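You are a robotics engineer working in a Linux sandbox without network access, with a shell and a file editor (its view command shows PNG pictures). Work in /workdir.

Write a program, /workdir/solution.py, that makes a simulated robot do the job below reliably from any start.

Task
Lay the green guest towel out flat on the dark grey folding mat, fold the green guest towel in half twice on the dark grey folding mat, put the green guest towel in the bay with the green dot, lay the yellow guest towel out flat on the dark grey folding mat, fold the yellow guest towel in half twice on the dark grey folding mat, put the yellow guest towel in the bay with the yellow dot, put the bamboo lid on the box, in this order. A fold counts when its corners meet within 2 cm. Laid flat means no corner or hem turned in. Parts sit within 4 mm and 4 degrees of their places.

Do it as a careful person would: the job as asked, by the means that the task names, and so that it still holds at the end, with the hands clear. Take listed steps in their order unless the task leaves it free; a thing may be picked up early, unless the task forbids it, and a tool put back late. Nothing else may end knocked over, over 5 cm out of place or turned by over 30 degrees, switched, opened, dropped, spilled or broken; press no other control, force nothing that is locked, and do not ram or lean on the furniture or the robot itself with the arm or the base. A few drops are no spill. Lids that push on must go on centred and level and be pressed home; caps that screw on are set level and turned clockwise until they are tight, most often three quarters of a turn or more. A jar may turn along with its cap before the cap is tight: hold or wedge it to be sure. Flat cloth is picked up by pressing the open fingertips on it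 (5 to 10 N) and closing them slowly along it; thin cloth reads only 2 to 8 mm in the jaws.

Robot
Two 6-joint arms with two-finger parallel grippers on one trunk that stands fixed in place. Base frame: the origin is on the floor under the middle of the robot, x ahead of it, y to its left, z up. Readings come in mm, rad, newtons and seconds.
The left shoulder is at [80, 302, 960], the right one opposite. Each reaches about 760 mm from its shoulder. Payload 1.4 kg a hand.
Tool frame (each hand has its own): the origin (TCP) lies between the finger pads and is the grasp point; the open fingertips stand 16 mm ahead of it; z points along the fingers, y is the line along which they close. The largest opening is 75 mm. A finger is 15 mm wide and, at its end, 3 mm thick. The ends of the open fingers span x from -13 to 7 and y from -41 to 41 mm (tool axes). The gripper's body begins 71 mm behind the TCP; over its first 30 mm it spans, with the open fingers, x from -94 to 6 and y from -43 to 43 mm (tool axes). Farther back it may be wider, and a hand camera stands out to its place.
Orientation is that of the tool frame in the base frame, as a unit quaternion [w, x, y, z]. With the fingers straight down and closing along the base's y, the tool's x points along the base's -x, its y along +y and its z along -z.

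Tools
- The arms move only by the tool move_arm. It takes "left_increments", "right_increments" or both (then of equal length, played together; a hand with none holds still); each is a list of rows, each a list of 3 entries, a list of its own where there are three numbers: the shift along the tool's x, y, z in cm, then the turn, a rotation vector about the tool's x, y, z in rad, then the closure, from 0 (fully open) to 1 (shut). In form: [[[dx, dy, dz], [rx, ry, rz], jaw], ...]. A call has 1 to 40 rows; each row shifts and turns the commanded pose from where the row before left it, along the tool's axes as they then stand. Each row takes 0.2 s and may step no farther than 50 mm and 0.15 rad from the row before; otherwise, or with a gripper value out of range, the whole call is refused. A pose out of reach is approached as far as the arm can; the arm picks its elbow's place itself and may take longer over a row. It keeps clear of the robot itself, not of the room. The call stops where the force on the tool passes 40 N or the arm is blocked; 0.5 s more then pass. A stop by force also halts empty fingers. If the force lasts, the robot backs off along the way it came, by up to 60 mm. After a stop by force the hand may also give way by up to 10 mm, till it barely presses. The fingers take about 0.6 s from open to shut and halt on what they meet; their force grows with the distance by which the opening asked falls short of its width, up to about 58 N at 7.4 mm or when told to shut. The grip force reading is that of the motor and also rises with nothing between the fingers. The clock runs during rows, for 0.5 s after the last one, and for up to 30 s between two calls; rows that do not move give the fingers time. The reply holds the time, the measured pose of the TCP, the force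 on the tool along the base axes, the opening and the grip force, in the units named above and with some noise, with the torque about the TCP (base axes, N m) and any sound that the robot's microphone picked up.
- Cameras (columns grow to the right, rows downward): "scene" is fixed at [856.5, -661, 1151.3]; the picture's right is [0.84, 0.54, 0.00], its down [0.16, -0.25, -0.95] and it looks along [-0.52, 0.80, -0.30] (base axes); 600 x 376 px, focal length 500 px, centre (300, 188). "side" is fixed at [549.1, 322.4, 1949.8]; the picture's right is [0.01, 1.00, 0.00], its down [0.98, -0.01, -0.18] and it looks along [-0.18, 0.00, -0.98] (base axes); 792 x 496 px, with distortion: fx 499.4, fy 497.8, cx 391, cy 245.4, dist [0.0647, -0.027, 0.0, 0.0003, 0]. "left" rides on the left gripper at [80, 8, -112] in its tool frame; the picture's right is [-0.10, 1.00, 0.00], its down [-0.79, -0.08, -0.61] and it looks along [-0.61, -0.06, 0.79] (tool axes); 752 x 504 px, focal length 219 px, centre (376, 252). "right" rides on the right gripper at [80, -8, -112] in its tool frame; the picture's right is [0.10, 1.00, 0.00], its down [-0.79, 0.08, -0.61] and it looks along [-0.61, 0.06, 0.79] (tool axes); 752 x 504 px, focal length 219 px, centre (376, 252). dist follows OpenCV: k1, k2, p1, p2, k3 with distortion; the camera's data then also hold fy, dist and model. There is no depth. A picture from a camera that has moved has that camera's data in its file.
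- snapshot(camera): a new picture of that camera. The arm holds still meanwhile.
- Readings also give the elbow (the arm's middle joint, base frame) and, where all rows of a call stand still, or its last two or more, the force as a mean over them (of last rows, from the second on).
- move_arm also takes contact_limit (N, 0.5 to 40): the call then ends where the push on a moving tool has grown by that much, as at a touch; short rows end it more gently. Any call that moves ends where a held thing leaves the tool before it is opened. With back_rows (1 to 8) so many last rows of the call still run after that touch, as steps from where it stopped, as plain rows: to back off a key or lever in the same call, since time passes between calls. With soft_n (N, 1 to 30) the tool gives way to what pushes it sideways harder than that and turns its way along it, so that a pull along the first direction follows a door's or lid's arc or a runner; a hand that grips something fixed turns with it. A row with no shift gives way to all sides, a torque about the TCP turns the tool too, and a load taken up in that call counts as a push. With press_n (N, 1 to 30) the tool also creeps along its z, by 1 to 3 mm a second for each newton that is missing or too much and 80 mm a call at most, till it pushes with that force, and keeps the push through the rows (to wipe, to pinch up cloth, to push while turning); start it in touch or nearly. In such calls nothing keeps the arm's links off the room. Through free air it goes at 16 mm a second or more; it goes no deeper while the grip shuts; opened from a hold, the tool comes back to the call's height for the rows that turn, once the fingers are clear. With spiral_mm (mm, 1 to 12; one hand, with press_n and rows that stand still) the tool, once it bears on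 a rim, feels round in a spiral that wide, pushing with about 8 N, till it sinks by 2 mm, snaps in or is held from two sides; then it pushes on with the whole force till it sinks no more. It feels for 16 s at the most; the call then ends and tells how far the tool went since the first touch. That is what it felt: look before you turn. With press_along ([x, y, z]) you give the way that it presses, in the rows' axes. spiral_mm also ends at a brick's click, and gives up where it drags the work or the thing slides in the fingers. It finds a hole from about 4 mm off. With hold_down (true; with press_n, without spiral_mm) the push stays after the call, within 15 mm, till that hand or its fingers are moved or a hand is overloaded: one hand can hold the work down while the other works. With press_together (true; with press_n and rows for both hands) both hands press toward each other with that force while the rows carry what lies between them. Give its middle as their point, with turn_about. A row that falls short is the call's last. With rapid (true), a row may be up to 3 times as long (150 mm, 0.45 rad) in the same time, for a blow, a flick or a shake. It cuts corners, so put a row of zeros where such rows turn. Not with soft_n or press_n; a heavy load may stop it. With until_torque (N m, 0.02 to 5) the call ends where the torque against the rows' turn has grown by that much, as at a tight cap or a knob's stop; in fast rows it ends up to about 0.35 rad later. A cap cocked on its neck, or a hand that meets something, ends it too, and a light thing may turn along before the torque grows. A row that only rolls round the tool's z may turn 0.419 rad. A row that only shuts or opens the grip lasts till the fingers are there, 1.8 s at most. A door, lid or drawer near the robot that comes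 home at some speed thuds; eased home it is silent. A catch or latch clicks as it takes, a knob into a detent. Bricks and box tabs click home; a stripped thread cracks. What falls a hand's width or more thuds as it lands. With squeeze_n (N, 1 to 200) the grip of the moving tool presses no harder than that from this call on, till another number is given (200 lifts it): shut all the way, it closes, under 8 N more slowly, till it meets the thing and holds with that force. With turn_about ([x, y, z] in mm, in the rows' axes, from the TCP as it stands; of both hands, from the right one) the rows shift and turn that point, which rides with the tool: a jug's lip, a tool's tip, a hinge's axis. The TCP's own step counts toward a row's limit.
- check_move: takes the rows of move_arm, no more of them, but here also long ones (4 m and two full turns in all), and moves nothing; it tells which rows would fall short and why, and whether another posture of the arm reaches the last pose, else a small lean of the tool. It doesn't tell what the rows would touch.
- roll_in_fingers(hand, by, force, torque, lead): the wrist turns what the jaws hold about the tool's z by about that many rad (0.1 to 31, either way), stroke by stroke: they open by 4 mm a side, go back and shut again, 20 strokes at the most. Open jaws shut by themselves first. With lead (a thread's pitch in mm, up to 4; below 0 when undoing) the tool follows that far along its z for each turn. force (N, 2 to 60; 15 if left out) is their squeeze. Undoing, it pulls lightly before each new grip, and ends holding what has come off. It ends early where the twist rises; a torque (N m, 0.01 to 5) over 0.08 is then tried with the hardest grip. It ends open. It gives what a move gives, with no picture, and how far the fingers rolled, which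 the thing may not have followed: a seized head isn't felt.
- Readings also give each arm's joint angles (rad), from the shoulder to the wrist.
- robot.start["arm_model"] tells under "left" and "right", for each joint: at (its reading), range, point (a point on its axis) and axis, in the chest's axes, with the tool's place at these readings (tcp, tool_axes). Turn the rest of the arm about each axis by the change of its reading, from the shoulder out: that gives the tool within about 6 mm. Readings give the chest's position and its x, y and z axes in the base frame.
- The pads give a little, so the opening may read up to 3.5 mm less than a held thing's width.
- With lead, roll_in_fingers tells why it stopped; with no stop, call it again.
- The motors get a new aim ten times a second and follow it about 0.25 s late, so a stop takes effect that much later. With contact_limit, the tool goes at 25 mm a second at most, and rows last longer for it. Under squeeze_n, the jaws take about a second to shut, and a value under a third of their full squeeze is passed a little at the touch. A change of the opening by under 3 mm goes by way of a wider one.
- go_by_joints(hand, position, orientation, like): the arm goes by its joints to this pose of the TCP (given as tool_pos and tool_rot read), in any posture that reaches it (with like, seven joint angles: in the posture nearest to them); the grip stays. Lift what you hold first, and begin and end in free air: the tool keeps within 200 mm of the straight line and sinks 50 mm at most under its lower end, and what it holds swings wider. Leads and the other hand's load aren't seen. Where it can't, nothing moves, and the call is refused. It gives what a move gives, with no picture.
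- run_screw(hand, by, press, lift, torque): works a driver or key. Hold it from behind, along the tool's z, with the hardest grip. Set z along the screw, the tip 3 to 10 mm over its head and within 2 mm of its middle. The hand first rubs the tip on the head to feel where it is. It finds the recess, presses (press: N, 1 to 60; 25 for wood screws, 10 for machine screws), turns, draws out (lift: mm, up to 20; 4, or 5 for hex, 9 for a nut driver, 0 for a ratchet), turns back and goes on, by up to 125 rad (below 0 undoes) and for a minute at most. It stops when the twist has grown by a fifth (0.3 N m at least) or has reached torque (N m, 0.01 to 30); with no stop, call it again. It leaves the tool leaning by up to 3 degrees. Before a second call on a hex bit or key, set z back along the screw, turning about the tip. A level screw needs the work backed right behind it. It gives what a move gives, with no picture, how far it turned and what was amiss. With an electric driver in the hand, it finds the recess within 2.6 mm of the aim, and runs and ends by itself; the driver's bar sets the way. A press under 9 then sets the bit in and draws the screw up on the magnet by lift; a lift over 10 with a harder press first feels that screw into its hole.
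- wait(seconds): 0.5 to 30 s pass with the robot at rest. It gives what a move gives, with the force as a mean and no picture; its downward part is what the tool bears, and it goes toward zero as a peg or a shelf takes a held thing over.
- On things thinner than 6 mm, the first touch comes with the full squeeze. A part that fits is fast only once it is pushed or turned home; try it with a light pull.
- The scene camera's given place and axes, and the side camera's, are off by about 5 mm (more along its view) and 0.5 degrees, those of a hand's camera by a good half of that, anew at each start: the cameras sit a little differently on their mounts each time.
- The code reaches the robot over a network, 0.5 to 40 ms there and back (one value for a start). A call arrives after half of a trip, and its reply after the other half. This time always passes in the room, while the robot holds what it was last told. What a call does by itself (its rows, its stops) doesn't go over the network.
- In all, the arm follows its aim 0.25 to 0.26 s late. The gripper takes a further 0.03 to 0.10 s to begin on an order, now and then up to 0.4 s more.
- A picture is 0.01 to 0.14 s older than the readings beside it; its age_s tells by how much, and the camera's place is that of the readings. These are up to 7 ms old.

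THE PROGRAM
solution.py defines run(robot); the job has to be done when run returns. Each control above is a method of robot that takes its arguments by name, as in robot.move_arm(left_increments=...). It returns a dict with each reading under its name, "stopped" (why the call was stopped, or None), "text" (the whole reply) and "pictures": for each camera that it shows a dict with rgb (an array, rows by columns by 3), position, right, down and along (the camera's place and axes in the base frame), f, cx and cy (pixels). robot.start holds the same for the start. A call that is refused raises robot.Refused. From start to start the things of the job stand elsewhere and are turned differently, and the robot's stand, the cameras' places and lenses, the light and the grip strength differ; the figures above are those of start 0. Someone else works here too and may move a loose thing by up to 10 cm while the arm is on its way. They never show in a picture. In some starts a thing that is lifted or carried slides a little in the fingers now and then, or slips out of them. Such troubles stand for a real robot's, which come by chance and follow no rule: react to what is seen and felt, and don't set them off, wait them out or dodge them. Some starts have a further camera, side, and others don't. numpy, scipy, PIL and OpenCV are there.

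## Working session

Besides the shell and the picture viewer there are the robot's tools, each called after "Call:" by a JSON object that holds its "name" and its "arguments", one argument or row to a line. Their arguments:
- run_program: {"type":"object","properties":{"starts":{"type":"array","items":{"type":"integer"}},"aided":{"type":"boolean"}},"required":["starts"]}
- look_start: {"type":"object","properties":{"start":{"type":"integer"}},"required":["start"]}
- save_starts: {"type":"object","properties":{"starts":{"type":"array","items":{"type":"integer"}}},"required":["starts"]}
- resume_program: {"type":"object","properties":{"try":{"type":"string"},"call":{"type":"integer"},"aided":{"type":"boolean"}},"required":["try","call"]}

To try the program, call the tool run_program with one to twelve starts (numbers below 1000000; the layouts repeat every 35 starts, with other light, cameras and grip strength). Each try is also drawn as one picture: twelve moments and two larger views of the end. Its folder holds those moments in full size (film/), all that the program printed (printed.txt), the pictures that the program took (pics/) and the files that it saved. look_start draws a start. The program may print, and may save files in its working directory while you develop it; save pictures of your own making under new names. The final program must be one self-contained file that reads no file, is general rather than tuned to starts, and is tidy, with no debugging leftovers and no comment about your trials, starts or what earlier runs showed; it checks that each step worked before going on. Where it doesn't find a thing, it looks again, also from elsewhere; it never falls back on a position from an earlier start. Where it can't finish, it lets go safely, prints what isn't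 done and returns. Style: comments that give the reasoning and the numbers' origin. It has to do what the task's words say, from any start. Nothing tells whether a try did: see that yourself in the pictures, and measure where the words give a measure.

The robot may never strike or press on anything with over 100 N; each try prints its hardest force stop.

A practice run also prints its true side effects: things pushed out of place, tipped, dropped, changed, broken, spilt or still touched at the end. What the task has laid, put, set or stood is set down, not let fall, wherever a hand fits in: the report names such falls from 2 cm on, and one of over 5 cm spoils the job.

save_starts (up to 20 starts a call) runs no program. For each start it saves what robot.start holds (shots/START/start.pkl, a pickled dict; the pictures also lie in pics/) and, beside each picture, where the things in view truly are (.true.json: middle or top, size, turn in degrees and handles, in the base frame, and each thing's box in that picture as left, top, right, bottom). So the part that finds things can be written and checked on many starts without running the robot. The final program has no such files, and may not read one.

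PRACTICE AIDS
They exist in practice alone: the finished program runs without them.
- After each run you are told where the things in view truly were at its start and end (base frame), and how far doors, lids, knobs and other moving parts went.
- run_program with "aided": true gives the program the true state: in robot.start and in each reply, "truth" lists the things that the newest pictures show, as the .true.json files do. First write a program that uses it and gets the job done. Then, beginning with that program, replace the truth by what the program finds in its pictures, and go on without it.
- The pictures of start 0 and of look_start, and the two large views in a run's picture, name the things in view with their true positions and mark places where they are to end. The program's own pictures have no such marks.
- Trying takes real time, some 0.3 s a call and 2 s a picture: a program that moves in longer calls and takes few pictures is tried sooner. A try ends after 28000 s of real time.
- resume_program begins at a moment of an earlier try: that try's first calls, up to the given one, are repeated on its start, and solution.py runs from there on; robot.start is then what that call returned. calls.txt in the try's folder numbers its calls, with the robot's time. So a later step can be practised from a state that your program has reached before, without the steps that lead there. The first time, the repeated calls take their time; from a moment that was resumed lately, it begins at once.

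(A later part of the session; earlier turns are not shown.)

```bash
cd /workdir; cat src/a_*.py src/b_*.py src/c_*.py
```

```text
import contextlib
import copy
import itertools

import cv2
import numpy as np
from scipy import ndimage
from scipy.spatial.transform import Rotation

UP = np.array([0.0, 0.0, 1.0])
FINGERS_DOWN = np.diag([-1.0, 1.0, -1.0])
HANDS = ("left", "right")
COLOURS = ("green", "yellow")

TABLE = 740.0                   # height of the work top; the calibration absorbs what it is off by
MAT = (185.0, 255.0)            # half depth and half width of the folding mat
TOWEL = 250.0                   # side of a guest towel
TIP = 18.0                      # the TCP stands this far over a surface that the fingertips touch
OPEN = 75.0                     # largest opening of the jaws
PINCH_PUSH = 7.5                # N, the middle of the 5 to 10 N that picks up cloth
CASE = (173.0, 88.0)            # half length and half width of the box and of its lid
BAY = 85.0                      # from the middle of the box to that of a bay
BOX_FLOOR, BOX_TOP = TABLE + 6, TABLE + 55
BOX_SEEN = TABLE + 35           # the height at which views of the box's walls agree best
WALL = 8.0                      # thickness of the box's walls
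PLUG, PLATE, KNOB = 8.0, 5.0, 22.0      # heights of the lid's parts, from below
SEAT = BOX_TOP - TABLE - PLUG           # how far the lid is over the table when it sits on the box


class Trouble(Exception):
    """A step could not be done; the text says which."""


class Slip(Trouble):
    """The fingers have missed or lost a towel."""


class Snag(Trouble):
    """A towel clings to a finger of this arm."""

    def __init__(self, arm):
        super().__init__(f"the towel clings to the {arm.name} hand")
        self.arm = arm


def vec(*values):
    return np.array(values, float)


def at(point, z):
    """The point over (or under) this one at height z."""
    return vec(point[0], point[1], z)


def unit(v):
    return v / max(np.linalg.norm(v), 1e-9)


def dist(a, b):
    """Distance in the plane of the table."""
    return float(np.hypot(a[0] - b[0], a[1] - b[1]))


def bearing(v):
    return float(np.arctan2(v[1], v[0]))


def heading(angle):
    return vec(np.cos(angle), np.sin(angle), 0)


def wrap(angle, period=2 * np.pi):
    return (angle + period / 2) % period - period / 2


def rot(rotvec):
    return cv2.Rodrigues(np.asarray(rotvec, float))[0]


def rotvec(matrix):
    return Rotation.from_matrix(matrix).as_rotvec()


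def facing(yaw, lean=0.0):
    """Fingers down and the camera looking along yaw; with lean the fingers point that way as well."""
    return rot(UP * yaw) @ rot([0, -lean, 0]) @ FINGERS_DOWN


def tipped(R, toward, angle):
    """R with the fingers swung from straight down toward a level direction."""
    return rot(np.cross(toward, UP) * angle) @ R


def nudged(p, R, change):
    """The pose after a small shift (change[:3]) and turn (change[3:]), both in base axes."""
    return p + change[:3], rot(change[3:]) @ R


# ---------------------------------------------------------------------------------------------
# Arms
# ---------------------------------------------------------------------------------------------

class Arm:
    """One arm: its reach, what it was last told, and how far its readings are from the truth.

    Link lengths and joint ranges are those of robot.start["arm_model"].
    """

    UPPER, FORE, FORE_RISE, WRIST = 264.0, 252.2, 0.240, 74.0
    WRIST_TO_TCP = vec(44.0, 0, 166.3)
    CAMERA = vec(80.0, 0, -112.0)
    STIFFNESS = vec(80, 80, 80, 10, 10, 10) * 1000.0      # N mm per rad, from pressing on the table
    # Spread of the unknown errors: joint zeros, sag under the arm's weight, the arm's foot (which also
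    # takes up the error of the first estimate of the mat), and the camera's mount.
    SPREAD = np.r_[[0.02, 0.03, 0.03, 0.04, 0.04, 0.04], [0.002, 0.002, 0.01, 0.01],
                   [12, 12, 4, 0.008, 0.008, 0.025], [2.5, 2.5, 2.5, 0.004, 0.004, 0.004]]

    def __init__(self, name, reply):
        self.name = name
        self.side = 1 if name == "left" else -1
        self.foot = vec(60, 300 * self.side, 919)
        self.information = np.diag(self.SPREAD ** -2)
        self.errors = np.zeros(len(self.SPREAD))
        self.read(reply)
        self.jaw = 1 - self.width / OPEN
        self.resync()

    def read(self, reply):
        w, x, y, z = reply[self.name + "_tool_rot"]
        self.reading = vec(*reply[self.name + "_tool_pos"]), Rotation.from_quat([x, y, z, w]).as_matrix()
        self.width, self.squeeze = reply[self.name + "_grip_width"], reply[self.name + "_grip_force"]
        self.force = vec(*reply.get(self.name + "_mean force", reply[self.name + "_wrist_force"]))

    def resync(self):
        """Take the measured pose as the commanded one, as the robot does after a stop."""
        self.command = self.reading
        self.goal = self.pose
        self.push = 0.0
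        self.trim = np.zeros(6)         # added to the commands to make up for the joints' friction

    def chain(self, p, R):
        """Joint points, joint axes, and the room (rad) left to the nearest joint limit; negative if out of reach."""
        wrist = p - R @ self.WRIST_TO_TCP
        out = unit(at(wrist - self.foot, 0))
        across = vec(-out[1], out[0], 0)
        z = R[:, 2]
        pitch = np.arctan2(-z[2], z @ out)
        ahead = out * np.cos(pitch) - UP * np.sin(pitch)
        over = out * np.sin(pitch) + UP * np.cos(pitch)
        shoulder = at(self.foot, 960) + 20 * out
        hinge = wrist - self.WRIST * ahead
        span = hinge - shoulder
        length = np.linalg.norm(span)
        cos_bend = (length ** 2 - self.UPPER ** 2 - self.FORE ** 2) / (2 * self.UPPER * self.FORE)
        bend = np.arccos(np.clip(cos_bend, -1, 1))
        lean = np.arctan2(span @ out, span[2]) - np.arctan2(self.FORE * np.sin(bend),
                                                            self.UPPER + self.FORE * np.cos(bend))
        elbow = shoulder + self.UPPER * (out * np.sin(lean) + UP * np.cos(lean))
        flex = pitch - (lean + bend + self.FORE_RISE - np.pi / 2)
        roll = np.arctan2(R[:, 1] @ over, -R[:, 0] @ over)
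        # The elbow is kept 0.3 rad short of straight, where the arm could no longer follow.
        room = min(bend - 0.3 - 4 * max(cos_bend - 1, 0), 2.8 - bend, 1.536 - abs(flex), 2.059 - abs(roll),
                   2.059 - lean, 1.536 - abs(np.arcsin(np.clip(z @ across, -1, 1))))
        points = np.array([self.foot, shoulder, elbow, hinge, wrist, wrist])
        return points, np.array([UP, across, across, across, over, z]), room

    def jacobian(self, p, R):
        points, axes, _ = self.chain(p, R)
        return np.vstack([np.cross(axes, p - points).T, axes.T]), points, axes

    def error_terms(self, p, R):
        """How each unknown error moves the tool (all but the last six) and its camera (all of them)."""
        J, points, axes = self.jacobian(p, R)
        # Rough link masses (kg): they only give the sag its shape, its size is fitted.
        centres = np.array([points[1:3].mean(0), points[2:4].mean(0), points[3], (points[5] + p) / 2])
        weights = -9.81e-3 * np.outer([1.3, 1.0, 0.85, 0.7], UP)
        load = [np.cross(centres[j - 1:] - points[j], weights[j - 1:]).sum(0) @ axes[j] for j in range(1, 5)]
        foot = np.eye(6)
        foot[:3, 3:] = np.cross(np.eye(3), p - self.foot).T
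        mount = np.kron(np.eye(2), R)
        mount[:3, 3:] = np.cross(R @ self.CAMERA, R.T).T
        return np.hstack([J, J[:, 1:5] * load, foot, mount])

    def tool_error(self, p, R):
        return self.error_terms(p, R)[:, :-6] @ self.errors[:-6]

    @property
    def pose(self):
        """Where the tool truly is."""
        return nudged(*self.reading, self.tool_error(*self.reading))

    @property
    def tip(self):
        """The point between the fingertips."""
        p, R = self.pose
        return p + TIP * R[:, 2]

    def give(self):
        """By how many mm the hand gives way for each newton that pushes it up."""
        return float((self.jacobian(*self.reading)[0][2] ** 2 / self.STIFFNESS).sum())

    def as_read(self, p, R):
        """What the readings say when the tool truly is at this pose."""
        rough = nudged(p, R, -self.tool_error(p, R))
        return nudged(p, R, -self.tool_error(*rough))

    def learn(self, terms, change, information):
        """Kalman update with one measured error of the camera's pose."""
        weight = np.linalg.inv(np.linalg.inv(information) + np.diag(vec(0.6, 0.6, 0.6, 0.002, 0.002, 0.002) ** 2))
        self.information = self.information + terms.T @ weight @ terms
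        self.errors = self.errors + np.linalg.solve(self.information,
                                                    terms.T @ weight @ (change - terms @ self.errors))

    def outward(self, p):
        return bearing(p[:2] - self.foot[:2])

    def leaned(self, p, R, room=0.1):
        """R, leaned outward (or a little inward) no more than it takes to reach p."""
        error = self.tool_error(p, R)
        for angle in sorted(np.arange(-16, 57) * 0.025, key=abs):
            leaning = tipped(R, heading(self.outward(p)), angle)
            if self.chain(*nudged(p, leaning, -error))[2] >= room:
                return leaning
        raise Trouble(f"the {self.name} hand cannot reach {np.round(p)}")

    def nearer(self, p, lean):
        """p, drawn toward the shoulder until the hand reaches it with no more than this lean."""
        R = facing(self.outward(p), lean)
        while self.chain(p, R)[2] < 0.15 and dist(p, self.foot) > 300:
            p = p - 10 * heading(self.outward(p))
        return p

    def downward(self, p, yaw=None, lean=0.0):
        """facing(yaw, lean), by default away from the shoulder, and leaned further if p is out of reach."""
        return self.leaned(p, facing(self.outward(p) if yaw is None else yaw, lean))

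    def command_for(self, p, R, push):
        """The command that brings the tool to this pose and has it bear down there with push (N)."""
        p, R = nudged(*self.as_read(p, R), self.trim)
        if push:
            J = self.jacobian(p, R)[0]
            p, R = nudged(p, R, J @ (-push * J[2] / self.STIFFNESS))
        return p, R


# ---------------------------------------------------------------------------------------------
# Pictures
# ---------------------------------------------------------------------------------------------

class View:
    """A picture and the camera that took it. log holds the logarithm of the colours: ratios of
    colours, which shading leaves alone, are differences there. Pixels hidden by the hand are NaN."""

    def __init__(self, picture):
        self.p = vec(*picture["position"])
        self.R = Rotation.from_matrix(np.array([picture["right"], picture["down"], picture["along"]]).T).as_matrix()
        self.focal = vec(picture["f"], picture.get("fy", picture["f"]))
        self.centre = vec(picture["cx"], picture["cy"]) - 0.5
        self.distortion = picture.get("dist")
        self.log = np.log(np.asarray(picture["rgb"], np.float32)[..., :3] + 4)

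    def pixels(self, points):
        c = (points - self.p) @ self.R
        u = c[..., :2] / np.maximum(c[..., 2:], 1e-3)
        if self.distortion is not None:
            k1, k2, _, _, k3 = self.distortion        # the tangential terms stay below a tenth of a pixel
            r = np.minimum((u * u).sum(-1, keepdims=True), 1.5)
            u = u * (1 + r * (k1 + r * (k2 + r * k3)))
        return np.clip(u * self.focal + self.centre, -9000, 9000)

    def sample(self, pixels):
        """Log colours at an (n, m, 2) array of pixels."""
        pixels = pixels.astype(np.float32)
        return cv2.remap(self.log, pixels[..., 0], pixels[..., 1], cv2.INTER_LINEAR, borderValue=(np.nan,) * 3)

    def moved(self, change, pivot):
        """The same picture with the camera shifted, and turned about pivot."""
        other = copy.copy(self)
        turn = rot(change[3:])
        other.p, other.R = pivot + turn @ (self.p - pivot) + change[:3], turn @ self.R
        return other

    def hide(self, hulls):
        """Blank the convex bodies with these corner points."""
        mask = np.zeros(self.log.shape[:2], np.uint8)
        for points in hulls:
            points = points[(points - self.p) @ self.R[:, 2] > 5]
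            if len(points) > 2:
                cv2.fillConvexPoly(mask, cv2.convexHull(self.pixels(points).astype(np.int32)), 1)
        self.log[cv2.dilate(mask, np.ones((9, 9), np.uint8)) > 0] = np.nan

    def without(self, blocks):
        other = copy.copy(self)
        other.log = self.log.copy()
        other.hide([block.corners() for block in blocks])
        return other


def hand_hulls(p, R, width):
    """Corner points of the two wedge-shaped fingers and of the gripper's body."""
    wedge = vec((7, -1, 18), (-13, -1, 18), (7, 5, 18), (-13, 5, 18), (8, -1, -71), (8, 26, -60),
                (8, 26, -75), (-94, 26, -60), (-94, -1, -60)) + (0, width / 2, 0)
    body = vec(*[(x, y, z) for x in (8, -94) for y in (-46, 46) for z in (-62, -135)])
    return [points @ R.T + p for points in (wedge, wedge * (1, -1, 1), body)]


def ramp(values, low, high):
    """0 up to low, 1 from high on; low may be the greater."""
    return np.clip((values - low) / (high - low), 0, 1)


def tints(colours):
    """Lightness, and how much greener and bluer than red. Against the mat, the table is (0.5, 0.13, 0.16),
    the green towel (0, 0.22, 0), the yellow one (0.25, -0.17, -0.77) and bamboo (0.4, -0.23, -0.7)."""
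    return colours.mean(-1), colours[..., 1] - colours[..., 0], colours[..., 2] - colours[..., 0]


def bamboo(colours):
    """1 for bamboo (and the yellow towel), 0 for grey, blue, green and red."""
    return ramp(colours[..., 1] - colours[..., 2], 0.03, 0.45) * ramp(tints(colours)[1], 0.2, 0.05)


def green(colours):
    _, greener, bluer = tints(colours)
    return ramp(np.minimum(greener + 0.09, greener - bluer), 0.02, 0.21)       # sheen takes 0.1 off the green


class Outline:
    """Straight edges of a known thing, sampled every 10 mm, each with the kind of edge it is."""

    def __init__(self, lines):
        samples = []
        for a, b, kind in lines:
            a, b = vec(*a), vec(*b)
            count = max(1, int(np.linalg.norm(b - a) / 10))
            samples += [(a + (b - a) * (k + 0.5) / count, unit(b - a), kind) for k in range(count)]
        self.points, self.along, self.kinds = (np.array(column) for column in zip(*samples))

    def placed(self, p, R):
        other = copy.copy(self)
        other.points, other.along = self.points @ R.T + p, self.along @ R.T
        return other


def rectangle(half_x, half_y, z, kind):
    """Anticlockwise, so that the outside lies to the right of each edge."""
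    corners = [(-half_x, -half_y, z), (half_x, -half_y, z), (half_x, half_y, z), (-half_x, half_y, z)]
    return [(corners[k - 1], corners[k], kind) for k in range(4)]


MAT_EDGE, MAT_LINE, BAMBOO_EDGE = range(3)
MAT_OUTLINE = Outline(rectangle(*MAT, 0, MAT_EDGE)
                      + [((t * MAT[0], 15 - MAT[1], 0), (t * MAT[0], MAT[1] - 15, 0), MAT_LINE) for t in (-.5, 0, .5)]
< truncated lines 354-395 >
...outline.kinds[seen]


def align(view, outline, pivot, expected, covariance):
    """The change of the camera's pose that lays the outline onto its edges in the picture.

    Random changes drawn from the prior are scored first, in ever narrower windows, then a robust least
    squares fit finishes. Returns the change, its information matrix and the number of samples that fit.
    """
    prior, root = np.linalg.inv(covariance), np.linalg.cholesky(covariance)
    draws = np.random.default_rng(0).normal(size=(3000, 6)) @ root.T
    draws[0] = 0
    change = expected.copy()
    for reach, share, blur in ((60, 1.0, 4), (30, 0.45, 2), (14, 0.2, 1)):
        found = edge_search(view.moved(change, pivot), outline, pivot + change[:3], reach)
        if found is None:
            return expected, prior, 0
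        strength, slopes, kinds = found
        strength = np.minimum(strength, 1) * np.where(kinds == MAT_LINE, 0.4, 1)[:, None]
        strength = ndimage.gaussian_filter1d(ndimage.maximum_filter1d(strength, 2 * blur + 1, axis=1), blur / 1.5, axis=1)
        places = np.clip(np.rint(share * draws @ slopes.T + reach).astype(int), 0, 2 * reach)
        off = change + share * draws - expected
        scores = strength[np.arange(len(strength)), places].sum(1) - 0.5 * ((off @ prior) * off).sum(1)
        change = change + share * draws[scores.argmax()]
    for reach in (7, 4, 3, 3):
        found = edge_search(view.moved(change, pivot), outline, pivot + change[:3], reach)
        if found is None:
            return expected, prior, 0
        strength, slopes, _ = found
        k = strength[:, 1:-1].argmax(1) + 1
        before, peak, after = (strength[np.arange(len(k)), k + j] for j in (-1, 0, 1))
        offsets = k - reach + np.clip((before - after) / np.minimum(2 * (before + after - 2 * peak), -1e-6), -0.5, 0.5)
        trust = np.minimum(peak, 1) * (peak > 0.35) * (peak >= np.maximum(before, after))
        step = np.zeros(6)
        for _ in range(8):
            misses = offsets - slopes @ step
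            weights = trust / (1 + (5 * misses / reach) ** 2) / 0.7 ** 2        # an edge is good to 0.7 px
            information = slopes.T @ (slopes * weights[:, None])
            step = np.linalg.solve(information + prior, slopes.T @ (weights * offsets) - prior @ (change - expected))
        change = np.r_[change[:3] + step[:3], rotvec(rot(step[3:]) @ rot(change[3:]))]
    return change, information + 1e-3 * prior, int(((trust > 0) & (np.abs(misses) < 1)).sum())


def placed_view(arm, view, mat):
    """The arm's view with its camera placed truly; what it shows of the mat also refines the arm's errors."""
    pivot = arm.reading[0]
    terms = arm.error_terms(*arm.reading)
    change = terms @ arm.errors
    covariance = terms @ np.linalg.inv(arm.information) @ terms.T + np.diag(vec(1.5, 1.5, 1.5, .005, .005, .005) ** 2)
    fitted, information, view.fits = align(view, MAT_OUTLINE.placed(mat.p, mat.R), pivot, change, covariance)
    if view.fits >= 40:
        change = fitted
        arm.learn(terms, fitted, information)
    return view.moved(change, pivot)


# ---------------------------------------------------------------------------------------------
# Clearance
# ---------------------------------------------------------------------------------------------

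BEAM_FRONT, BEAM_END, BEAM_TOP = 170.0, 430.0, 866.0       # the robot's own beam with its margin, as check_move reports it


class Block:
    """An upright block on the table: middle, turn, half sizes, and the height of its top."""

    def __init__(self, middle, yaw, half, top):
        self.p, self.yaw, self.R, self.half, self.top = at(middle, TABLE), yaw, rot(UP * yaw), vec(*half), top

    def local(self, points):
        return (points - self.p) @ self.R

    def point(self, x, y, z=0.0):
        return self.p + self.R @ vec(x, y, z)

    def covers(self, points, margin=0.0):
        return (np.abs(self.local(points)[..., :2]) <= self.half + margin).all(-1)

    def corners(self):
        return np.array([self.point(*(self.half * (x, y)), z) for x in (-1, 1) for y in (-1, 1) for z in (0, self.top - TABLE)])

    def gap(self, points):
        """Distance from the nearest of the points; negative inside."""
        over = np.c_[np.abs(self.local(points)[:, :2]) - self.half, points[:, 2] - self.top]
        return float((np.linalg.norm(np.maximum(over, 0), axis=1) + np.minimum(over.max(1), 0)).min())


def hand_points(p, R, width):
    """Points on the outside of the fingers, the gripper's body and the camera."""
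    t = np.linspace(0, 1, 7)[:, None]
    wedge = np.vstack([(1 - t) * (x0, 3, 16) + t * (x1, 24, -60) for x0, x1 in ((7, 7), (-3, -44), (-13, -94))])
    wedge[:, 1] += width / 2
    camera = Arm.CAMERA + vec((20, 0, 0), (0, 25, 0), (0, -25, 0), (-35, 0, 0))
    return np.vstack([wedge, wedge * (1, -1, 1), camera]) @ R.T + p


def camera_height(p, R):
    """Over the table; the camera's housing reaches some 20 mm round its middle."""
    return (p + R @ Arm.CAMERA)[2] - 20 - TABLE


def arm_balls(arm, p, R):
    """The hand, wrist and forearm as a row of balls: their middles and radii."""
    elbow, hinge, wrist = arm.chain(p, R)[0][2:5]
    hand = vec((-3, 0, 0), (-20, 0, -35), (-15, 20, -75), (-15, -20, -75), (-68, 20, -75), (-68, -20, -75),
               (-44, 0, -125), (30, 0, -112), Arm.CAMERA) @ R.T + p
    forearm = [hinge + (elbow - hinge) * t for t in (0, 0.3, 0.6)]
    return np.vstack([hand, wrist, forearm]), vec(25, 38, 44, 44, 44, 44, 38, 15, 29, 48, 50, 42, 42)


def arms_gap(first, second):
    """Free distance between two sets of balls."""
    return float((np.linalg.norm(first[0][:, None] - second[0], axis=2) - first[1][:, None] - second[1]).min())


def clears_beam(p, R, width):
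    points = hand_points(p, R, width)
    return not ((points[:, 0] < BEAM_FRONT) & (np.abs(points[:, 1]) < BEAM_END) & (points[:, 2] < BEAM_TOP)).any()


def touching(spot, R, height=0.0):
    """The TCP's place when the fingertips are this high over a spot of the table."""
    return at(spot, TABLE + height) - R[:, 2] * TIP


def can_stand(arm, p, R, blocks, width, push=0.0):
    """Whether the hand reaches this pose and the one 25 mm over it, clear of the beam and the blocks."""
    error = arm.tool_error(p, R)
    return (all(arm.chain(*nudged(p + UP * rise, R, -error))[2] > 0.1 for rise in (0, 25))
            and all(block.gap(hand_points(p, R, width)) > 4 for block in blocks)
            and clears_beam(*arm.command_for(p, R, push), width))


def level_lean(arm, spot, yaw, blocks, width, lean=0.0, height=0.0):
    """The lean, as near to the given one as can be, with which both fingertips stand on a spot; else None.

    The hand leans about its closing line only, which keeps the tips level. Past 0.75 rad the camera would
    come down on the table.
    """
    leans = sorted(np.arange(-0.45, 0.76, 0.075), key=lambda angle: abs(angle - lean))
    for angle in leans:
        R = facing(yaw, angle)
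        p = touching(spot, R, height)
        if arm.chain(p, R)[2] > 0 and can_stand(arm, p, R, blocks, width, PINCH_PUSH):
            return angle
    return None


# ---------------------------------------------------------------------------------------------
# Moving
# ---------------------------------------------------------------------------------------------

class Way:
    """A waypoint. What is left out stays as it was; width is the opening in mm, push in N."""

    def __init__(self, p=None, R=None, width=None, push=None):
        self.p, self.R, self.width, self.push = p, R, width, push

    def after(self, last):
        return Way(*(old if new is None else new for new, old in zip(vars(self).values(), vars(last).values())))

    def toward(self, end, t):
        return Way(self.p + (end.p - self.p) * t, self.R @ rot(rotvec(self.R.T @ end.R) * t),
                   self.width + (end.width - self.width) * t, self.push + (end.push - self.push) * t)


def commands_along(arm, path):
    """The commands that take an arm along a path of true poses, the first of which is its present one."""
    return [Way(*arm.command, path[0].width, 0)] + [Way(*arm.command_for(way.p, way.R, way.push), way.width, 0)
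                                                    for way in path[1:]]


def row(here, there):
    """The row of move_arm that leads from one command to the next."""
    return [(here.R.T @ (there.p - here.p) / 10).tolist(), rotvec(here.R.T @ there.R).tolist(),
            float(np.clip(1 - there.width / OPEN, 0, 1))]


class Body:
    """Moves both arms along waypoints given as true poses, and takes their pictures."""

    blocks = ()

    def __init__(self, robot):
        self.robot = robot
        self.reply = robot.start
        self.left, self.right = self.arms = [Arm(name, robot.start) for name in HANDS]

    def other(self, arm):
        return self.right if arm is self.left else self.left

    def plan(self, ways, step=45.0, rows=1):
        """One pose per row for each arm; each leg takes at least so many rows (0.2 s each) of at most step mm."""
        ways = {arm: way if isinstance(way, list) else [way] for arm, way in ways.items()}
        paths = {arm: [Way(*arm.goal, OPEN * (1 - arm.jaw), arm.push)] for arm in ways}
        for leg in range(max(map(len, ways.values()))):
            ends = {arm: (way[leg] if leg < len(way) else Way()).after(paths[arm][-1]) for arm, way in ways.items()}
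            count = int(np.ceil(max(max(rows, np.linalg.norm(end.p - paths[arm][-1].p) / step,
                                        np.linalg.norm(rotvec(paths[arm][-1].R.T @ end.R)) / max(0.135, step / 333))
                                    for arm, end in ends.items())))
            for arm, end in ends.items():
                paths[arm] += [paths[arm][-1].toward(end, (k + 1) / count) for k in range(count)]
        for arm, path in paths.items():
            for way in path[1:]:
                way.R = arm.leaned(way.p, way.R, room=0.05)
            gaps = [min([camera_height(way.p, way.R)] + [block.gap(hand_points(way.p, way.R, way.width))
                                                         for block in self.blocks]) for way in path]
            if min(gaps[1:]) < min(0, gaps[0] - 1):
                raise Trouble(f"the {arm.name} hand would hit something")
        gaps = [arms_gap(*(arm_balls(arm, paths[arm][k].p, paths[arm][k].R) if arm in paths else arm_balls(arm, *arm.goal)
                           for arm in self.arms)) for k in range(len(next(iter(paths.values()))))]
        if min(gaps[1:]) < min(-4, gaps[0] - 3):
            raise Trouble("the arms would meet")
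        return paths

    def allows(self, ways):
        """Whether these waypoints keep clear of the things on the table and, as the robot says, of the robot."""
        try:
            self.plan(ways)
            rows = {}
            for arm, path in self.plan(ways, step=150).items():
                path = commands_along(arm, path)
                rows[arm.name + "_increments"] = [row(a, b) for a, b in zip(path, path[1:])]
            return "would fall short" not in self.robot.check_move(**rows)["text"]
        except (Trouble, self.robot.Refused):
            return False

    def move(self, ways, step=45.0, rows=1, rest=0, **options):
        """ways: {arm: Way or list of Ways}, played together; rest rows follow for the arms to come to a stand."""
        paths = self.plan(ways, step, rows)
        for arm, path in paths.items():
            if np.linalg.norm(path[-1].p - path[0].p) > 100:
                arm.trim = np.zeros(6)
        self.play({arm: commands_along(arm, path) for arm, path in paths.items()}, rest, options)
        for arm, path in paths.items():
            arm.goal, arm.push = (path[-1].p, path[-1].R), path[-1].push

    def settle(self, arms, tolerance=1.5):
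        """Friction leaves a hand up to a centimetre off its goal: add what is missing to the command."""
        for _ in range(5):
            misses = {arm: np.r_[arm.goal[0] - arm.pose[0], rotvec(arm.goal[1] @ arm.pose[1].T)] for arm in arms}
            misses = {arm: miss for arm, miss in misses.items()
                      if np.linalg.norm(miss[:3]) > tolerance or np.linalg.norm(miss[3:]) > 0.015 * tolerance}
            if not misses:
                return
            for arm, miss in misses.items():
                arm.trim = np.clip(arm.trim + miss, *np.outer((-1, 1), (30, 30, 30, 0.1, 0.1, 0.1)))
            self.move({arm: Way() for arm in misses})

    def play(self, commands, rest, options):
        """Send commanded poses as rows, split where they exceed a row's 50 mm or 0.15 rad."""
        rows = {arm: [] for arm in commands}
        for k in range(1, len(next(iter(commands.values())))):
            legs = {arm: path[k - 1:k + 1] for arm, path in commands.items()}
            parts = int(np.ceil(max(max(np.linalg.norm(b.p - a.p) / 49.5, np.linalg.norm(rotvec(a.R.T @ b.R)) / 0.148, 1)
                                    for a, b in legs.values())))
            for arm, (a, b) in legs.items():
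                rows[arm] += [row(a.toward(b, part / parts), a.toward(b, (part + 1) / parts)) for part in range(parts)]
        for arm in rows:
            rows[arm] += [[[0, 0, 0], [0, 0, 0], rows[arm][-1][2]]] * rest
        for first in range(0, len(next(iter(rows.values()))), 40):
            self.call("move_arm", **{arm.name + "_increments": r[first:first + 40] for arm, r in rows.items()}, **options)
            for arm in rows:
                arm.jaw = rows[arm][first:first + 40][-1][2]
            why = self.reply["stopped"] or ("as far as the arm can" in self.reply["text"] and "out of reach")
            if why:
                self.call("move_arm", **{arm.name + "_increments": [[[0, 0, 0], [0, 0, 0], arm.jaw]] * 2 for arm in rows})
                for arm in rows:
                    arm.resync()
                raise Trouble(f"a move ended early: {why}")
        for arm, path in commands.items():
            arm.command = path[-1].p, path[-1].R

    def call(self, control, **arguments):
        try:
            self.reply = getattr(self.robot, control)(**arguments)
        except self.robot.Refused as refusal:
            raise Trouble(f"refused: {refusal}") from None
        for arm in self.arms:
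            arm.read(self.reply)

    def hand_view(self, arm, picture=None):
        """A picture of the arm's camera, with its own hand and the other arm blanked."""
        view = View(picture or self.robot.snapshot(camera=arm.name)["pictures"][arm.name])
        other = self.other(arm)
        corners = np.vstack([np.eye(3), -np.eye(3)]) * 1.4
        view.hide(hand_hulls(*arm.reading, arm.width) + hand_hulls(*other.reading, other.width)
                  + [middle + radius * corners for middle, radius in zip(*arm_balls(other, *other.reading))])
        return view
```

```bash
cd /workdir; sed -n 100,150p src/b_cam.py; cat src/d_*.py src/e_*.py
```

```text
def rectangle(half_x, half_y, z, kind):
    """Anticlockwise, so that the outside lies to the right of each edge."""
    corners = [(-half_x, -half_y, z), (half_x, -half_y, z), (half_x, half_y, z), (-half_x, half_y, z)]
    return [(corners[k - 1], corners[k], kind) for k in range(4)]


MAT_EDGE, MAT_LINE, BAMBOO_EDGE = range(3)
MAT_OUTLINE = Outline(rectangle(*MAT, 0, MAT_EDGE)
                      + [((t * MAT[0], 15 - MAT[1], 0), (t * MAT[0], MAT[1] - 15, 0), MAT_LINE) for t in (-.5, 0, .5)]
                      + [((15 - MAT[0], t * MAT[1], 0), (MAT[0] - 15, t * MAT[1], 0), MAT_LINE) for t in (-.5, 0, .5)])


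def edge_strength(profiles, kinds):
    """How much each place along each profile (inside to outside) looks like its kind of edge; 1 is a clear one."""
    def shifted(k):
        return profiles[:, 4 + k:profiles.shape[1] - 4 + k]

    def light(k):
        return shifted(k).mean(2)

    inside, outside = (shifted(-2) + shifted(-3)) / 2, (shifted(2) + shifted(3)) / 2
    change = outside - inside
    bluer, greener = change[..., 2] - change[..., 0], change[..., 1] - change[..., 0]
    grey = (np.abs(inside[..., 2] - inside[..., 0] - 0.05) < 0.25) & \
           (np.abs(inside[..., 1] - (inside[..., 0] + inside[..., 2]) / 2) < 0.12)
    # The table is lighter than the mat and some 0.15 bluer; the printed lines are a tenth lighter.
    border = (light(1) - light(-1)) / 0.2 * grey * np.clip((bluer - 0.02) / 0.06, 0, 1) * \
             (bluer < 0.45) * (greener > 0.02) * (greener < 0.35)
    line = (light(0) - np.maximum(inside.mean(2), outside.mean(2))) / 0.06 * grey * (np.abs(change).max(2) < 0.1)
    rim = (bamboo(shifted(-1)) - bamboo(shifted(1))) * 1.5 * (bamboo(inside) > 0.6) * (bamboo(outside) < 0.4)
    return np.maximum(np.nan_to_num(np.choose(kinds[:, None], [border, line, rim])), 0)


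def edge_search(view, outline, pivot, reach):
    """Edge strengths up to reach pixels to either side of each sample, and how a change of the camera moves it."""
    u = view.pixels(outline.points)
    rows, columns = view.log.shape[:2]
    seen = ((outline.points - view.p) @ view.R[:, 2] > 40) & (u > -reach).all(1) & (u < (columns + reach, rows + reach)).all(1)
    if seen.sum() < 5:
        return None
    points, along, u = outline.points[seen], outline.along[seen], u[seen]
    tangent = view.pixels(points + 5 * along) - view.pixels(points - 5 * along)
    normal = tangent[:, ::-1] * (-1, 1) / np.maximum(np.linalg.norm(tangent, axis=1), 1e-6)[:, None]
    normal[((view.pixels(points + np.cross(along, UP)) - u) * normal).sum(1) < 0] *= -1
    across = np.arange(-reach - 4, reach + 5)
    grid = (u[:, None, None] + normal[:, None, None] * across[:, None, None]
            + tangent[:, None, None] * np.linspace(-0.5, 0.5, 7)[:, None])
    profiles = view.sample(grid.reshape(len(u), -1, 2)).reshape(len(u), len(across), 7, 3).mean(2)
    slopes = np.stack([((view.moved(d, pivot).pixels(points) - u) * normal).sum(1) / d.sum()


# ---------------------------------------------------------------------------------------------
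# Finding things
# ---------------------------------------------------------------------------------------------

class Map:
    """A square-celled grid on a level plane; rows run along the block's x, columns along its y."""

    def __init__(self, block, cell):
        self.block, self.cell = block, cell
        x, y = (np.arange(-half, half + cell / 2, cell) for half in block.half)
        self.points = at(block.p, block.top) + x[:, None, None] * block.R[:, 0] + y[:, None] * block.R[:, 1]

    def colours(self, view):
        return view.sample(view.pixels(self.points))

    def place(self, cells):
        """Base-frame points of (row, column) pairs."""
        return self.points[0, 0] + self.cell * np.asarray(cells, float) @ self.block.R[:, :2].T

    def cells(self, points):
        return (points - self.points[0, 0]) @ self.block.R[:, :2] / self.cell

    def read(self, image, points):
        return ndimage.map_coordinates(image, np.moveaxis(self.cells(points), -1, 0), order=1, mode="nearest")


def best_rectangle(grid, inside, around, half, yaws, band=25.0):
    """The rectangle that gathers the most of inside within it and of around in a band round it."""
    reach = int((np.hypot(*half) + band) / grid.cell) + 1
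    cells = np.mgrid[-reach:reach + 1, -reach:reach + 1].transpose(1, 2, 0) * grid.cell
    best = -np.inf, None, None
    for yaw in yaws:
        beyond = (np.abs(cells @ (grid.block.R.T @ rot(UP * yaw))[:2, :2]) - half).max(2)
        within = ramp(beyond, grid.cell / 2, -grid.cell / 2)
        score = sum(cv2.filter2D(np.float32(image), -1, np.float32(weights), borderType=cv2.BORDER_CONSTANT)
                    for image, weights in ((inside, within), (around, ramp(beyond - band, grid.cell / 2, -grid.cell / 2) - within))) / within.sum()
        if score.max() > best[0]:
            best = float(score.max()), grid.points.reshape(-1, 3)[score.argmax()], yaw
    return best


def shifted(image, offset):
    """The image as seen from offset (rows, columns) further on."""
    return cv2.warpAffine(image, vec((1, 0, -offset[1]), (0, 1, -offset[0])), image.shape[1::-1], borderValue=(np.nan,) * 3)


def find_mat(views):
    """The mat's rough pose, and the share of its border that supports it.

    A hand camera's place is not yet known to better than 25 mm on the table, so each edge may be that far off.
    """
    grid = Map(Block(vec(450, 50), 0, (450, 700), TABLE), 4.0)
    count = 24
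    evidence = np.zeros((count,) + grid.points.shape[:2], np.float32)
    for view in views:
        colours = cv2.GaussianBlur(grid.colours(view), (3, 3), 0.6)
        for k in range(count):
            step = heading(2 * np.pi * k / count)[:2]
            inside = shifted(colours, -2 * step)
            light, greener, bluer = tints(shifted(colours, 2 * step) - inside)
            edge = ramp(light, 0.1, 0.25) * ramp(greener, 0.03, 0.08) * ramp(bluer, 0.04, 0.1) * (bluer < 0.3)
            edge = np.nan_to_num(edge * (np.abs(tints(inside)[2] - 0.05) < 0.2) * (np.abs(tints(inside)[1] - 0.03) < 0.13))
            straight = np.nan_to_num(np.mean([shifted(edge, step[::-1] * (t, -t)) for t in range(-6, 7, 2)], 0)) ** 2
            evidence[k] += cv2.GaussianBlur(cv2.dilate(straight, np.ones((5, 5))), (0, 0), 3) / len(views)
    evidence = np.sqrt(evidence)
    best = 0, None
    for yaw in np.radians(np.arange(-75, 76, 1.5)):
        outline = Outline(rectangle(*MAT, 0, MAT_EDGE)).placed(np.zeros(3), rot(UP * yaw))
        score = np.mean([np.nan_to_num(shifted(evidence[round(bearing(np.cross(along, UP)) * count / (2 * np.pi)) % count],
                                               np.rint(point[:2] / grid.cell)))
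                         for point, along in zip(outline.points[1::3], outline.along[1::3])], 0)
        if score.max() > best[0]:
            best = float(score.max()), Block(grid.points.reshape(-1, 3)[score.argmax()], yaw, MAT, TABLE)
    return best[::-1]


def find_case(views, area, top, without=(), flat=False):
    """The rough pose of a bamboo rectangle of the box's size, and its score (1 at best).

    The walls of the box seem to lean differently in each view, so only what all views take for bamboo counts;
    for the flat lid it is what most of them do.
    """
    grid = Map(Block(area.p, area.yaw, area.half, top), 4.0)
    colours = [cv2.GaussianBlur(grid.colours(view), (3, 3), 0.6) for view in views]
    wood = np.ma.masked_invalid([np.maximum(bamboo(c), 0.6 * green(c)) for c in colours])
    wood = (np.ma.median(wood, 0) if flat else wood.min(0)).filled(np.nan)
    inside, around = np.nan_to_num(2 * wood - 1), np.nan_to_num(0.5 - wood)
    for block in without:
        inside[block.covers(grid.points, -20)] = -1
    score, middle, yaw = best_rectangle(grid, inside, around, CASE, area.yaw + np.radians(np.arange(-90, 90, 3)))
    return Block(middle, yaw, CASE, top), score


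def refine_case(views, case, foot, spread=10.0):
    """Fit the outline of the box or the lid to its edges. Returns it with its uncertainty in mm.

    A side that faces the camera ends at its foot, one that faces away at its top.
    """
    covariance = np.diag(vec(spread, spread, 0.01, 1e-4, 1e-4, spread / 200) ** 2)
    for view in views:
        eye = case.local(view.p)
        lines = []
        for a, b, kind in rectangle(*case.half, 0, BAMBOO_EDGE):
            faces = np.cross(np.subtract(b, a), UP) @ (eye - a) > 0
            lines.append((at(a, (foot if faces else case.top) - TABLE), at(b, (foot if faces else case.top) - TABLE), kind))
        change, information, fits = align(view, Outline(lines).placed(case.p, case.R), case.p, np.zeros(6), covariance)
        if fits >= 12:
            case = Block(case.p - change[:3], case.yaw - change[5], case.half, case.top)
            # Views differ by about a millimetre, however many edges they show.
            blur = np.diag(vec(1, 1, 1, 0.004, 0.004, 0.004) ** 2)
            covariance = np.linalg.inv(np.linalg.inv(covariance) + np.linalg.inv(np.linalg.inv(information) + blur))
    return case, float(np.sqrt(np.linalg.eigvalsh(covariance[:2, :2]).max()))


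def green_dots(views, case):
    """How much of a green dot shows in the middle of either half of a case, from -x to +x."""
    dots = []
    for x in (-BAY, BAY):
        grid = Map(Block(case.point(x, 0), case.yaw, (45, 45), BOX_FLOOR), 3.0)
        dots.append(max(np.nansum(green(grid.colours(view))) * 9 / (np.pi * 25 ** 2) for view in views))
    return dots


# ---------------------------------------------------------------------------------------------
# The towel's outline
# ---------------------------------------------------------------------------------------------

SPACING = 2.0       # mm between the points of an outline


def line_through(points):
    """A point and the direction of the best line, pointing from the first point to the last, and the scatter."""
    middle = points.mean(0)
    _, spread, axes = np.linalg.svd(points - middle, full_matrices=False)
    return middle, axes[0] * np.sign(axes[0] @ (points[-1] - points[0])), spread[1] / np.sqrt(len(points))


def crossing(first, second):
    (p, d), (q, e) = first[:2], second[:2]
    return p + d * np.cross(q - p, e)[2] / np.cross(d, e)[2]


class Corner:
    """A point of the outline that juts out: one of the towel's own corners, or just the end of a fold."""

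    def __init__(self, shape, index, reach):
        self.index = index
        sides = [line_through(shape.at(index + way * np.arange(3, max(7, min(20, room - 2)))))
                 for way, room in zip((-1, 1), reach)]
        self.angle = float(np.arccos(np.clip(sides[0][1] @ sides[1][1], -1, 1)))
        self.inward = unit(sides[0][1] + sides[1][1])
        self.tip = crossing(*sides) if 0.3 < self.angle < 2.8 else shape.at(index)
        self.blunt = float(np.linalg.norm(shape.at(index + np.arange(-5, 6)) - self.tip, axis=1).min())
        if self.blunt > 8:
            self.tip = shape.at(index)
        self.wavy = max(side[2] for side in sides)
        fan = np.array([self.tip + rot(UP * turn * self.angle) @ self.inward * radius
                        for radius in (14, 20, 26, 32, 38, 44) for turn in (-0.25, -0.12, 0, 0.12, 0.25)])
        self.shading = float(np.std(shape.grid.read(shape.light, fan)))
        self.hidden = bool(shape.grid.read(shape.near_unseen, self.tip[None])[0] > 0.5)
        self.odds = (np.exp(-((self.angle - 1.53) / 0.45) ** 2 - (self.blunt / 6) ** 2 - (self.wavy / 1.5) ** 2
                            - (self.shading / 0.15) ** 2) * (0.2 if self.hidden else 1))


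class Shape:
    """A towel as seen from above: its outline, anticlockwise, and the corners of that."""

    def __init__(self, grid, cover, light):
        self.grid, self.light = grid, light
        self.near_unseen = np.float32(ndimage.binary_dilation(np.isnan(cover), iterations=int(10 / grid.cell)))
        cover = cv2.GaussianBlur(np.nan_to_num(cover), (0, 0), 1.2 / grid.cell)
        labels, count = ndimage.label(ndimage.binary_opening(cover > 0.5, iterations=2))
        sizes = np.bincount(labels.ravel())[1:] * grid.cell ** 2
        if not count or sizes.max() < 5000:
            raise Trouble("the towel is not in sight")
        self.mask = ndimage.binary_fill_holes(ndimage.binary_dilation(labels == sizes.argmax() + 1, iterations=3)
                                              & (cover > 0.5))
        self.area = self.mask.sum() * grid.cell ** 2
        self.middle = at(grid.place(ndimage.center_of_mass(self.mask)), TABLE)
        contours = cv2.findContours(np.uint8(self.mask), cv2.RETR_EXTERNAL, cv2.CHAIN_APPROX_NONE)[0]
        points = grid.place(max(contours, key=len)[:, 0, ::-1])
        points[:, 2] = TABLE
        points = ndimage.gaussian_filter1d(points, 1.5 / grid.cell, axis=0, mode="wrap")
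        if np.cross(points - self.middle, np.roll(points, -1, 0) - self.middle)[:, 2].sum() < 0:
            points = points[::-1]
        way = np.r_[0, np.cumsum(np.linalg.norm(np.roll(points, -1, 0) - points, axis=1))]
        self.outline = np.array([np.interp(np.arange(0, way[-1], SPACING), way[:-1], column, period=way[-1])
                                 for column in points.T]).T
        self.whole = grid.read(self.near_unseen, self.outline).mean() < 0.02
        self.turn = self.turning(8)
        peaks = np.flatnonzero((np.abs(self.turn) > 0.55)
                               & (np.abs(self.turn) == ndimage.maximum_filter1d(np.abs(self.turn), 13, mode="wrap")))
        gaps = (np.roll(peaks, -1) - peaks - 1) % len(self.outline) + 1
        self.corners = [Corner(self, peak, (gaps[k - 1], gaps[k])) for k, peak in enumerate(peaks) if self.turn[peak] > 0]

    def at(self, index):
        return self.outline[index % len(self.outline)]

    def turning(self, reach):
        before = self.outline - np.roll(self.outline, reach, 0)
        after = np.roll(self.outline, -reach, 0) - self.outline
        return np.arctan2(np.cross(before, after)[:, 2], (before * after).sum(1))

    def square(self):
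        """The four corners, anticlockwise, if the towel lies open with none turned in; else None."""
        corners = sorted(sorted(self.corners, key=lambda corner: -corner.odds)[:4], key=lambda corner: corner.index)
        if len(corners) < 4 or not self.whole or any(abs(c.angle - np.pi / 2) > 0.5 or c.blunt > 7 for c in corners):
            return None
        tips = np.array([corner.tip for corner in corners])
        sides = np.linalg.norm(tips - np.roll(tips, 1, 0), axis=1)
        spanned = np.cross(tips[2] - tips[0], tips[3] - tips[1])[2] / 2
        return tips if sides.min() > 0.75 * TOWEL and sides.max() < 1.08 * TOWEL and abs(self.area / spanned - 1) < 0.08 else None

    def side(self, yaw):
        """The points, in order, of the side that faces about yaw."""
        out = heading(yaw)
        normals = np.cross(np.roll(self.outline, -4, 0) - np.roll(self.outline, 4, 0), UP)
        points = self.outline[(normals @ out > 0.85 * np.linalg.norm(normals, axis=1))
                              & (self.outline @ out > (self.outline @ out).max() - 40)]
        if len(points) < 20:
            raise Trouble("the towel has no four straight sides")
        return points[np.argsort(points @ np.cross(UP, out))][4:-4]

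    def rectangle(self, yaw):
        """The outline as a block whose x points to the side that faces about yaw, and its share of the block's area."""
        for _ in range(2):
            yaw = bearing(line_through(self.side(yaw))[1]) - np.pi / 2
        front, left, back, right = (np.median(self.side(out) @ heading(out)) for out in yaw + np.arange(4) * np.pi / 2)
        block = Block(rot(UP * yaw) @ vec(front - back, left - right, 0) / 2, yaw, ((front + back) / 2, (left + right) / 2), TABLE)
        return block, self.area / (4 * block.half.prod())

    def hem(self, corner, way):
        """How many points the outline runs on from a corner (way: +1 or -1) without a kink."""
        count = 12
        while count * SPACING < TOWEL and abs(self.turn[(corner.index + way * count) % len(self.turn)]) < 0.5:
            count += 1
        return count


def cloth(colours, colour):
    """1 for the towel of that colour (for yellow, bamboo too), 0 for the mat and the table."""
    return green(colours) if colour == "green" else ramp(colours[..., 1] - colours[..., 2], 0.1, 0.6)


def at_fingertip(arm, view, colour, blocks):
    """Whether the towel's colour fills the place just ahead of either fingertip."""
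    view = view.without(blocks if colour == "yellow" else [])
    p, R = arm.pose
    patch = vec(*[(0, arm.width / 2 - inward, ahead) for inward in (0, 4, 8) for ahead in (30, 40, 50)])
    shares = np.nan_to_num(cloth(view.sample(view.pixels(np.array([patch, patch * (1, -1, 1)]) @ R.T + p)), colour))
    return bool(shares.mean(1).max() > 0.6)


def towel_shape(views, colour, area, blocks, height=5.0):
    """The outline of the towel of that colour within an area of the table. What lies higher seems to shift from
    view to view, so only what all views take for towel counts."""
    grid = Map(Block(area.p, area.yaw, area.half, TABLE + height), 1.25)
    covers, lights = [], []
    for view in views:
        colours = grid.colours(view.without(blocks))
        light, greener, bluer = tints(colours)
        grey = (np.abs(greener - 0.03) < 0.1) & (np.abs(bluer - 0.05) < 0.15) & (light < np.nanmedian(light) + 0.1)
        if grey.sum() > 2000:
            colours = colours - np.median(colours[grey], 0)       # the mat sets the white balance
        covers.append(cloth(colours, colour))
        lights.append(colours.mean(2))
    seen = np.maximum(np.isfinite(lights).sum(0), 1)
    return Shape(grid, np.fmin.reduce(covers), np.nansum(lights, 0) / seen)
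```

```bash
cd /workdir; cat src/f_*.py
```

```text
# ---------------------------------------------------------------------------------------------
# Looking round
# ---------------------------------------------------------------------------------------------

def aside(arm):
    """Where a hand waits: high on its own side, out of the other one's way."""
    p = vec(270, 360 * arm.side, 1000)
    return Way(p, arm.downward(p, 0, 0.2))


class Watcher(Body):
    """Knows where the mat, the box, the lid and the towels are."""

    def __init__(self, robot):
        super().__init__(robot)
        self.mat = self.work = self.box = self.lid = None
        self.places, self.outlines = {}, {}
        self.obstacles = None

    @property
    def blocks(self):
        """What the hands must keep clear of."""
        return [block for block in (self.box, self.lid) if block] if self.obstacles is None else self.obstacles

    @contextlib.contextmanager
    def among(self, blocks):
        """Keep clear of these blocks only, for a while."""
        self.obstacles = blocks
        try:
            yield
        finally:
            self.obstacles = None

    def look(self, arm):
        return placed_view(arm, self.hand_view(arm), self.mat)

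    def get_bearings(self):
        """Find the mat, calibrate both arms on it, and find the box, the lid and the towels."""
        views = [self.hand_view(self.arms[HANDS.index(name)], picture) if name in HANDS else View(picture)
                 for name, picture in self.robot.start["pictures"].items()]
        for x, y, yaw in ((280, 200, -0.2), (280, 320, 0.5), (330, 130, -0.6)):
            self.move({arm: Way(p := vec(x, y * arm.side, 1020), arm.downward(p, yaw * arm.side, 0.3), OPEN)
                       for arm in self.arms}, rest=1)
            views += [self.hand_view(arm) for arm in self.arms]
            self.mat, support = find_mat(views)
            if support > 0.3:
                break
        else:
            raise Trouble("the mat was not found")
        self.work = self.choose_work()
        views = self.survey(self.work.p)
        # Unlike postures let the errors of the single joints be told apart.
        for x, y, z, yaw, lean in ((-70, 130, 150, -1.3, 0.1), (30, 120, 190, -0.7, 0.5), (40, 160, 150, 0.3, 0.45),
                                   (-110, 230, 260, 0.3, 0.15)):
            self.move({arm: Way(p := arm.nearer(self.work.point(x, y * arm.side, z), 0.6),
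                                arm.downward(p, self.work.yaw + yaw * arm.side, lean)) for arm in self.arms}, rest=1)
            views += [self.look(arm) for arm in self.arms]
        for side in (0, 1, -1):
            if side:
                views += self.survey(self.mat.point(0, 300 * side))
            with contextlib.suppress(Trouble):
                self.find_box_and_lid(views)
                break
        else:
            raise Trouble("the box and its lid were not found")
        for colour in COLOURS:
            self.places[colour] = self.mat.p
            with contextlib.suppress(Trouble):
                self.places[colour] = towel_shape(views[:2], colour, self.around_mat(), self.blocks).middle

    def around_mat(self):
        return Block(self.mat.p, self.mat.yaw, self.mat.half + (110, 90), TABLE)

    def choose_work(self, shun=None):
        """The square of the mat where each hand best reaches its side of a towel, away from the point shun."""
        def cost(square):
            reach = max(dist(square.point(x, 100 * arm.side), arm.foot) for arm in self.arms for x in (-100, 100))
            near = square.corners()[:, 0].min()
            tight = sum(max(0, 45 - block.gap(square.corners())) for block in self.blocks)
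            crowded = 0 if shun is None else max(0, 235 - np.abs(square.local(shun)).max())
            return reach + 2 * max(0, 295 - near) + 2 * tight + 1.5 * crowded

        return min((Block(self.mat.point(x, y), self.mat.yaw + turn, (TOWEL / 2, TOWEL / 2), TABLE)
                    for x in range(-40, 41, 10) for y in range(-105, 106, 10) for turn in (0, -np.pi / 2, np.pi / 2)), key=cost)

    def whole_table(self):
        return Block(self.mat.p, self.mat.yaw, self.mat.half + (200, 400), TABLE)

    def find_box_and_lid(self, views):
        """Both are bamboo rectangles of one size; the box is the one with a green dot on its floor."""
        guess = find_case(views, self.whole_table(), BOX_SEEN, [self.mat])[0]
        if max(green_dots(views, guess)) < 0.3:
            guess = find_case(views, self.whole_table(), BOX_SEEN, [self.mat, guess])[0]
        box = refine_case(views, Block(guess.p, guess.yaw, CASE, BOX_TOP), TABLE, 20)[0]
        dots = green_dots(views, box)
        if max(dots) < 0.3:
            raise Trouble("the box with its dots was not found")
        self.box = Block(box.p, box.yaw + np.pi * (dots[1] > dots[0]), CASE, BOX_TOP)        # green lies toward -x
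        self.lid = self.lid_in(views, self.whole_table(), 0, [self.mat, self.box])

    def box_in(self, views):
        """The box near where it was last seen; its dots may be covered by now."""
        area = Block(self.box.p, self.box.yaw, (330, 250), TABLE)
        guess, score = find_case(views, area, BOX_SEEN)
        if score < 0.6:
            raise Trouble("the box was not found")
        yaw = self.box.yaw + wrap(guess.yaw - self.box.yaw, np.pi)
        box, doubt = refine_case(views, Block(guess.p, yaw, CASE, BOX_TOP), TABLE, 12)
        self.note("box", box, score, doubt)
        if doubt > 2.5:
            raise Trouble("the box's edges were not found")
        return box

    def lid_in(self, views, area, rise, without):
        """The lid within an area; rise is the height of what it lies on."""
        guess, score = find_case(views, area, TABLE + rise + PLUG + PLATE, without, flat=True)
        lid, doubt = refine_case(views, guess, TABLE + rise + PLUG, 8)
        self.note("lid", lid, score, doubt)
        if score < 0.55 or doubt > 2.5:
            raise Trouble("the lid was not found")
        return lid

    def survey(self, target, turn=0.0, close=False):
        """A picture by each hand, which shows 240 mm round the target (close: 150 mm) short of the fingers."""
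        height, back = (900, 10) if close else (1045, 92)
        ways = {}
        for arm in self.arms:
            yaw = self.work.yaw + turn - 0.2 * arm.side
            p = at(target, height) - back * heading(yaw) + 115 * arm.side * heading(self.work.yaw + np.pi / 2)
            p = arm.nearer(vec(max(p[0], 270), p[1], p[2]), 0.45)
            ways[arm] = Way(p, arm.downward(p, yaw, 0.3), OPEN, 0)
        self.reach(ways)
        return [self.look(arm) for arm in self.arms]

    def peer(self, target, offset, height):
        """A picture of the target by whichever hand best holds its camera this high over a place offset from it."""
        eye = at(target + offset, TABLE + height)
        options = []
        for arm, turn, lean in itertools.product(self.arms, np.arange(-1.8, 1.9, 0.3), (-0.25, 0, 0.25)):
            with contextlib.suppress(Trouble):
                R = facing(arm.outward(eye) + turn, lean)
                for _ in range(2):
                    R = arm.leaned(eye - R @ Arm.CAMERA, R, room=0.2)
                p = eye - R @ Arm.CAMERA
                behind, beside, depth = (target - eye) @ R
                # The picture begins 0.19 rad short of the tool's z, and the fingers hide it from 0.55 rad on.
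                seen = np.arctan2(-behind, depth)
                if -0.04 < seen < 0.42 and abs(beside) < 0.8 * depth and can_stand(arm, p, R, self.blocks, OPEN):
                    options.append((abs(seen - 0.25) + 0.1 * abs(turn) + dist(p, arm.foot) / 2000, arm, Way(p, R, OPEN, 0)))
        for _, arm, way in sorted(options, key=lambda option: option[0])[:12:2]:
            if route := self.route({arm: way}):
                self.move(route, rest=1)
                return self.look(arm)
        raise Trouble("no camera can be held over the folded towel")

    def route(self, ways, then=()):
        """Waypoints through free air to these poses, after which the poses in then can follow; None if there are none.

        A hand that has no part in it is put aside. The arms go at once if they pass each other, else one makes way.
        """
        ways = {arm: ways.get(arm) or aside(arm) for arm in self.arms}
        high = {arm: Way(at(arm.goal[0], max(arm.goal[0][2], 880))) for arm in self.arms}
        routes = [{arm: [ways[arm]] for arm in self.arms}, {arm: [high[arm], ways[arm]] for arm in self.arms}]
        routes += [{arm: [high[arm], Way(), ways[arm], Way()], other: [high[other], aside(other), Way(), ways[other]]}
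                   for arm, other in (self.arms, self.arms[::-1])]
        for route in routes:
            if self.allows({arm: route[arm] + [poses.get(arm, Way()) for poses in then] for arm in self.arms}):
                return route
        return None

    def reach(self, ways):
        route = self.route(ways)
        if route is None:
            raise Trouble("no free way for the arms")
        self.move(route, rest=1)

    def towel(self, colour, close=False):
        """The towel's outline. If part of it is hidden, it is looked at from elsewhere as well."""
        views, shape = [], None
        clinging = dict.fromkeys(self.arms, 0)
        for turn, fallback in ((0, self.places[colour]), (0.35, self.mat.point(0, 130)), (-0.35, self.mat.point(0, -130))):
            views += self.survey(shape.middle if shape else fallback, turn, close and not turn)
            for arm, view in zip(self.arms, views[-2:]):
                clinging[arm] += at_fingertip(arm, view, colour, self.blocks)
                if clinging[arm] == 2:
                    raise Snag(arm)
            try:
                shape = towel_shape(views, colour, self.around_mat(), self.blocks)
            except Trouble:
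                continue
            self.places[colour], self.outlines[colour] = shape.middle, shape.outline
            if turn or (shape.whole and not any(clinging.values())):
                return shape
        raise Trouble(f"the {colour} towel was not found")
```

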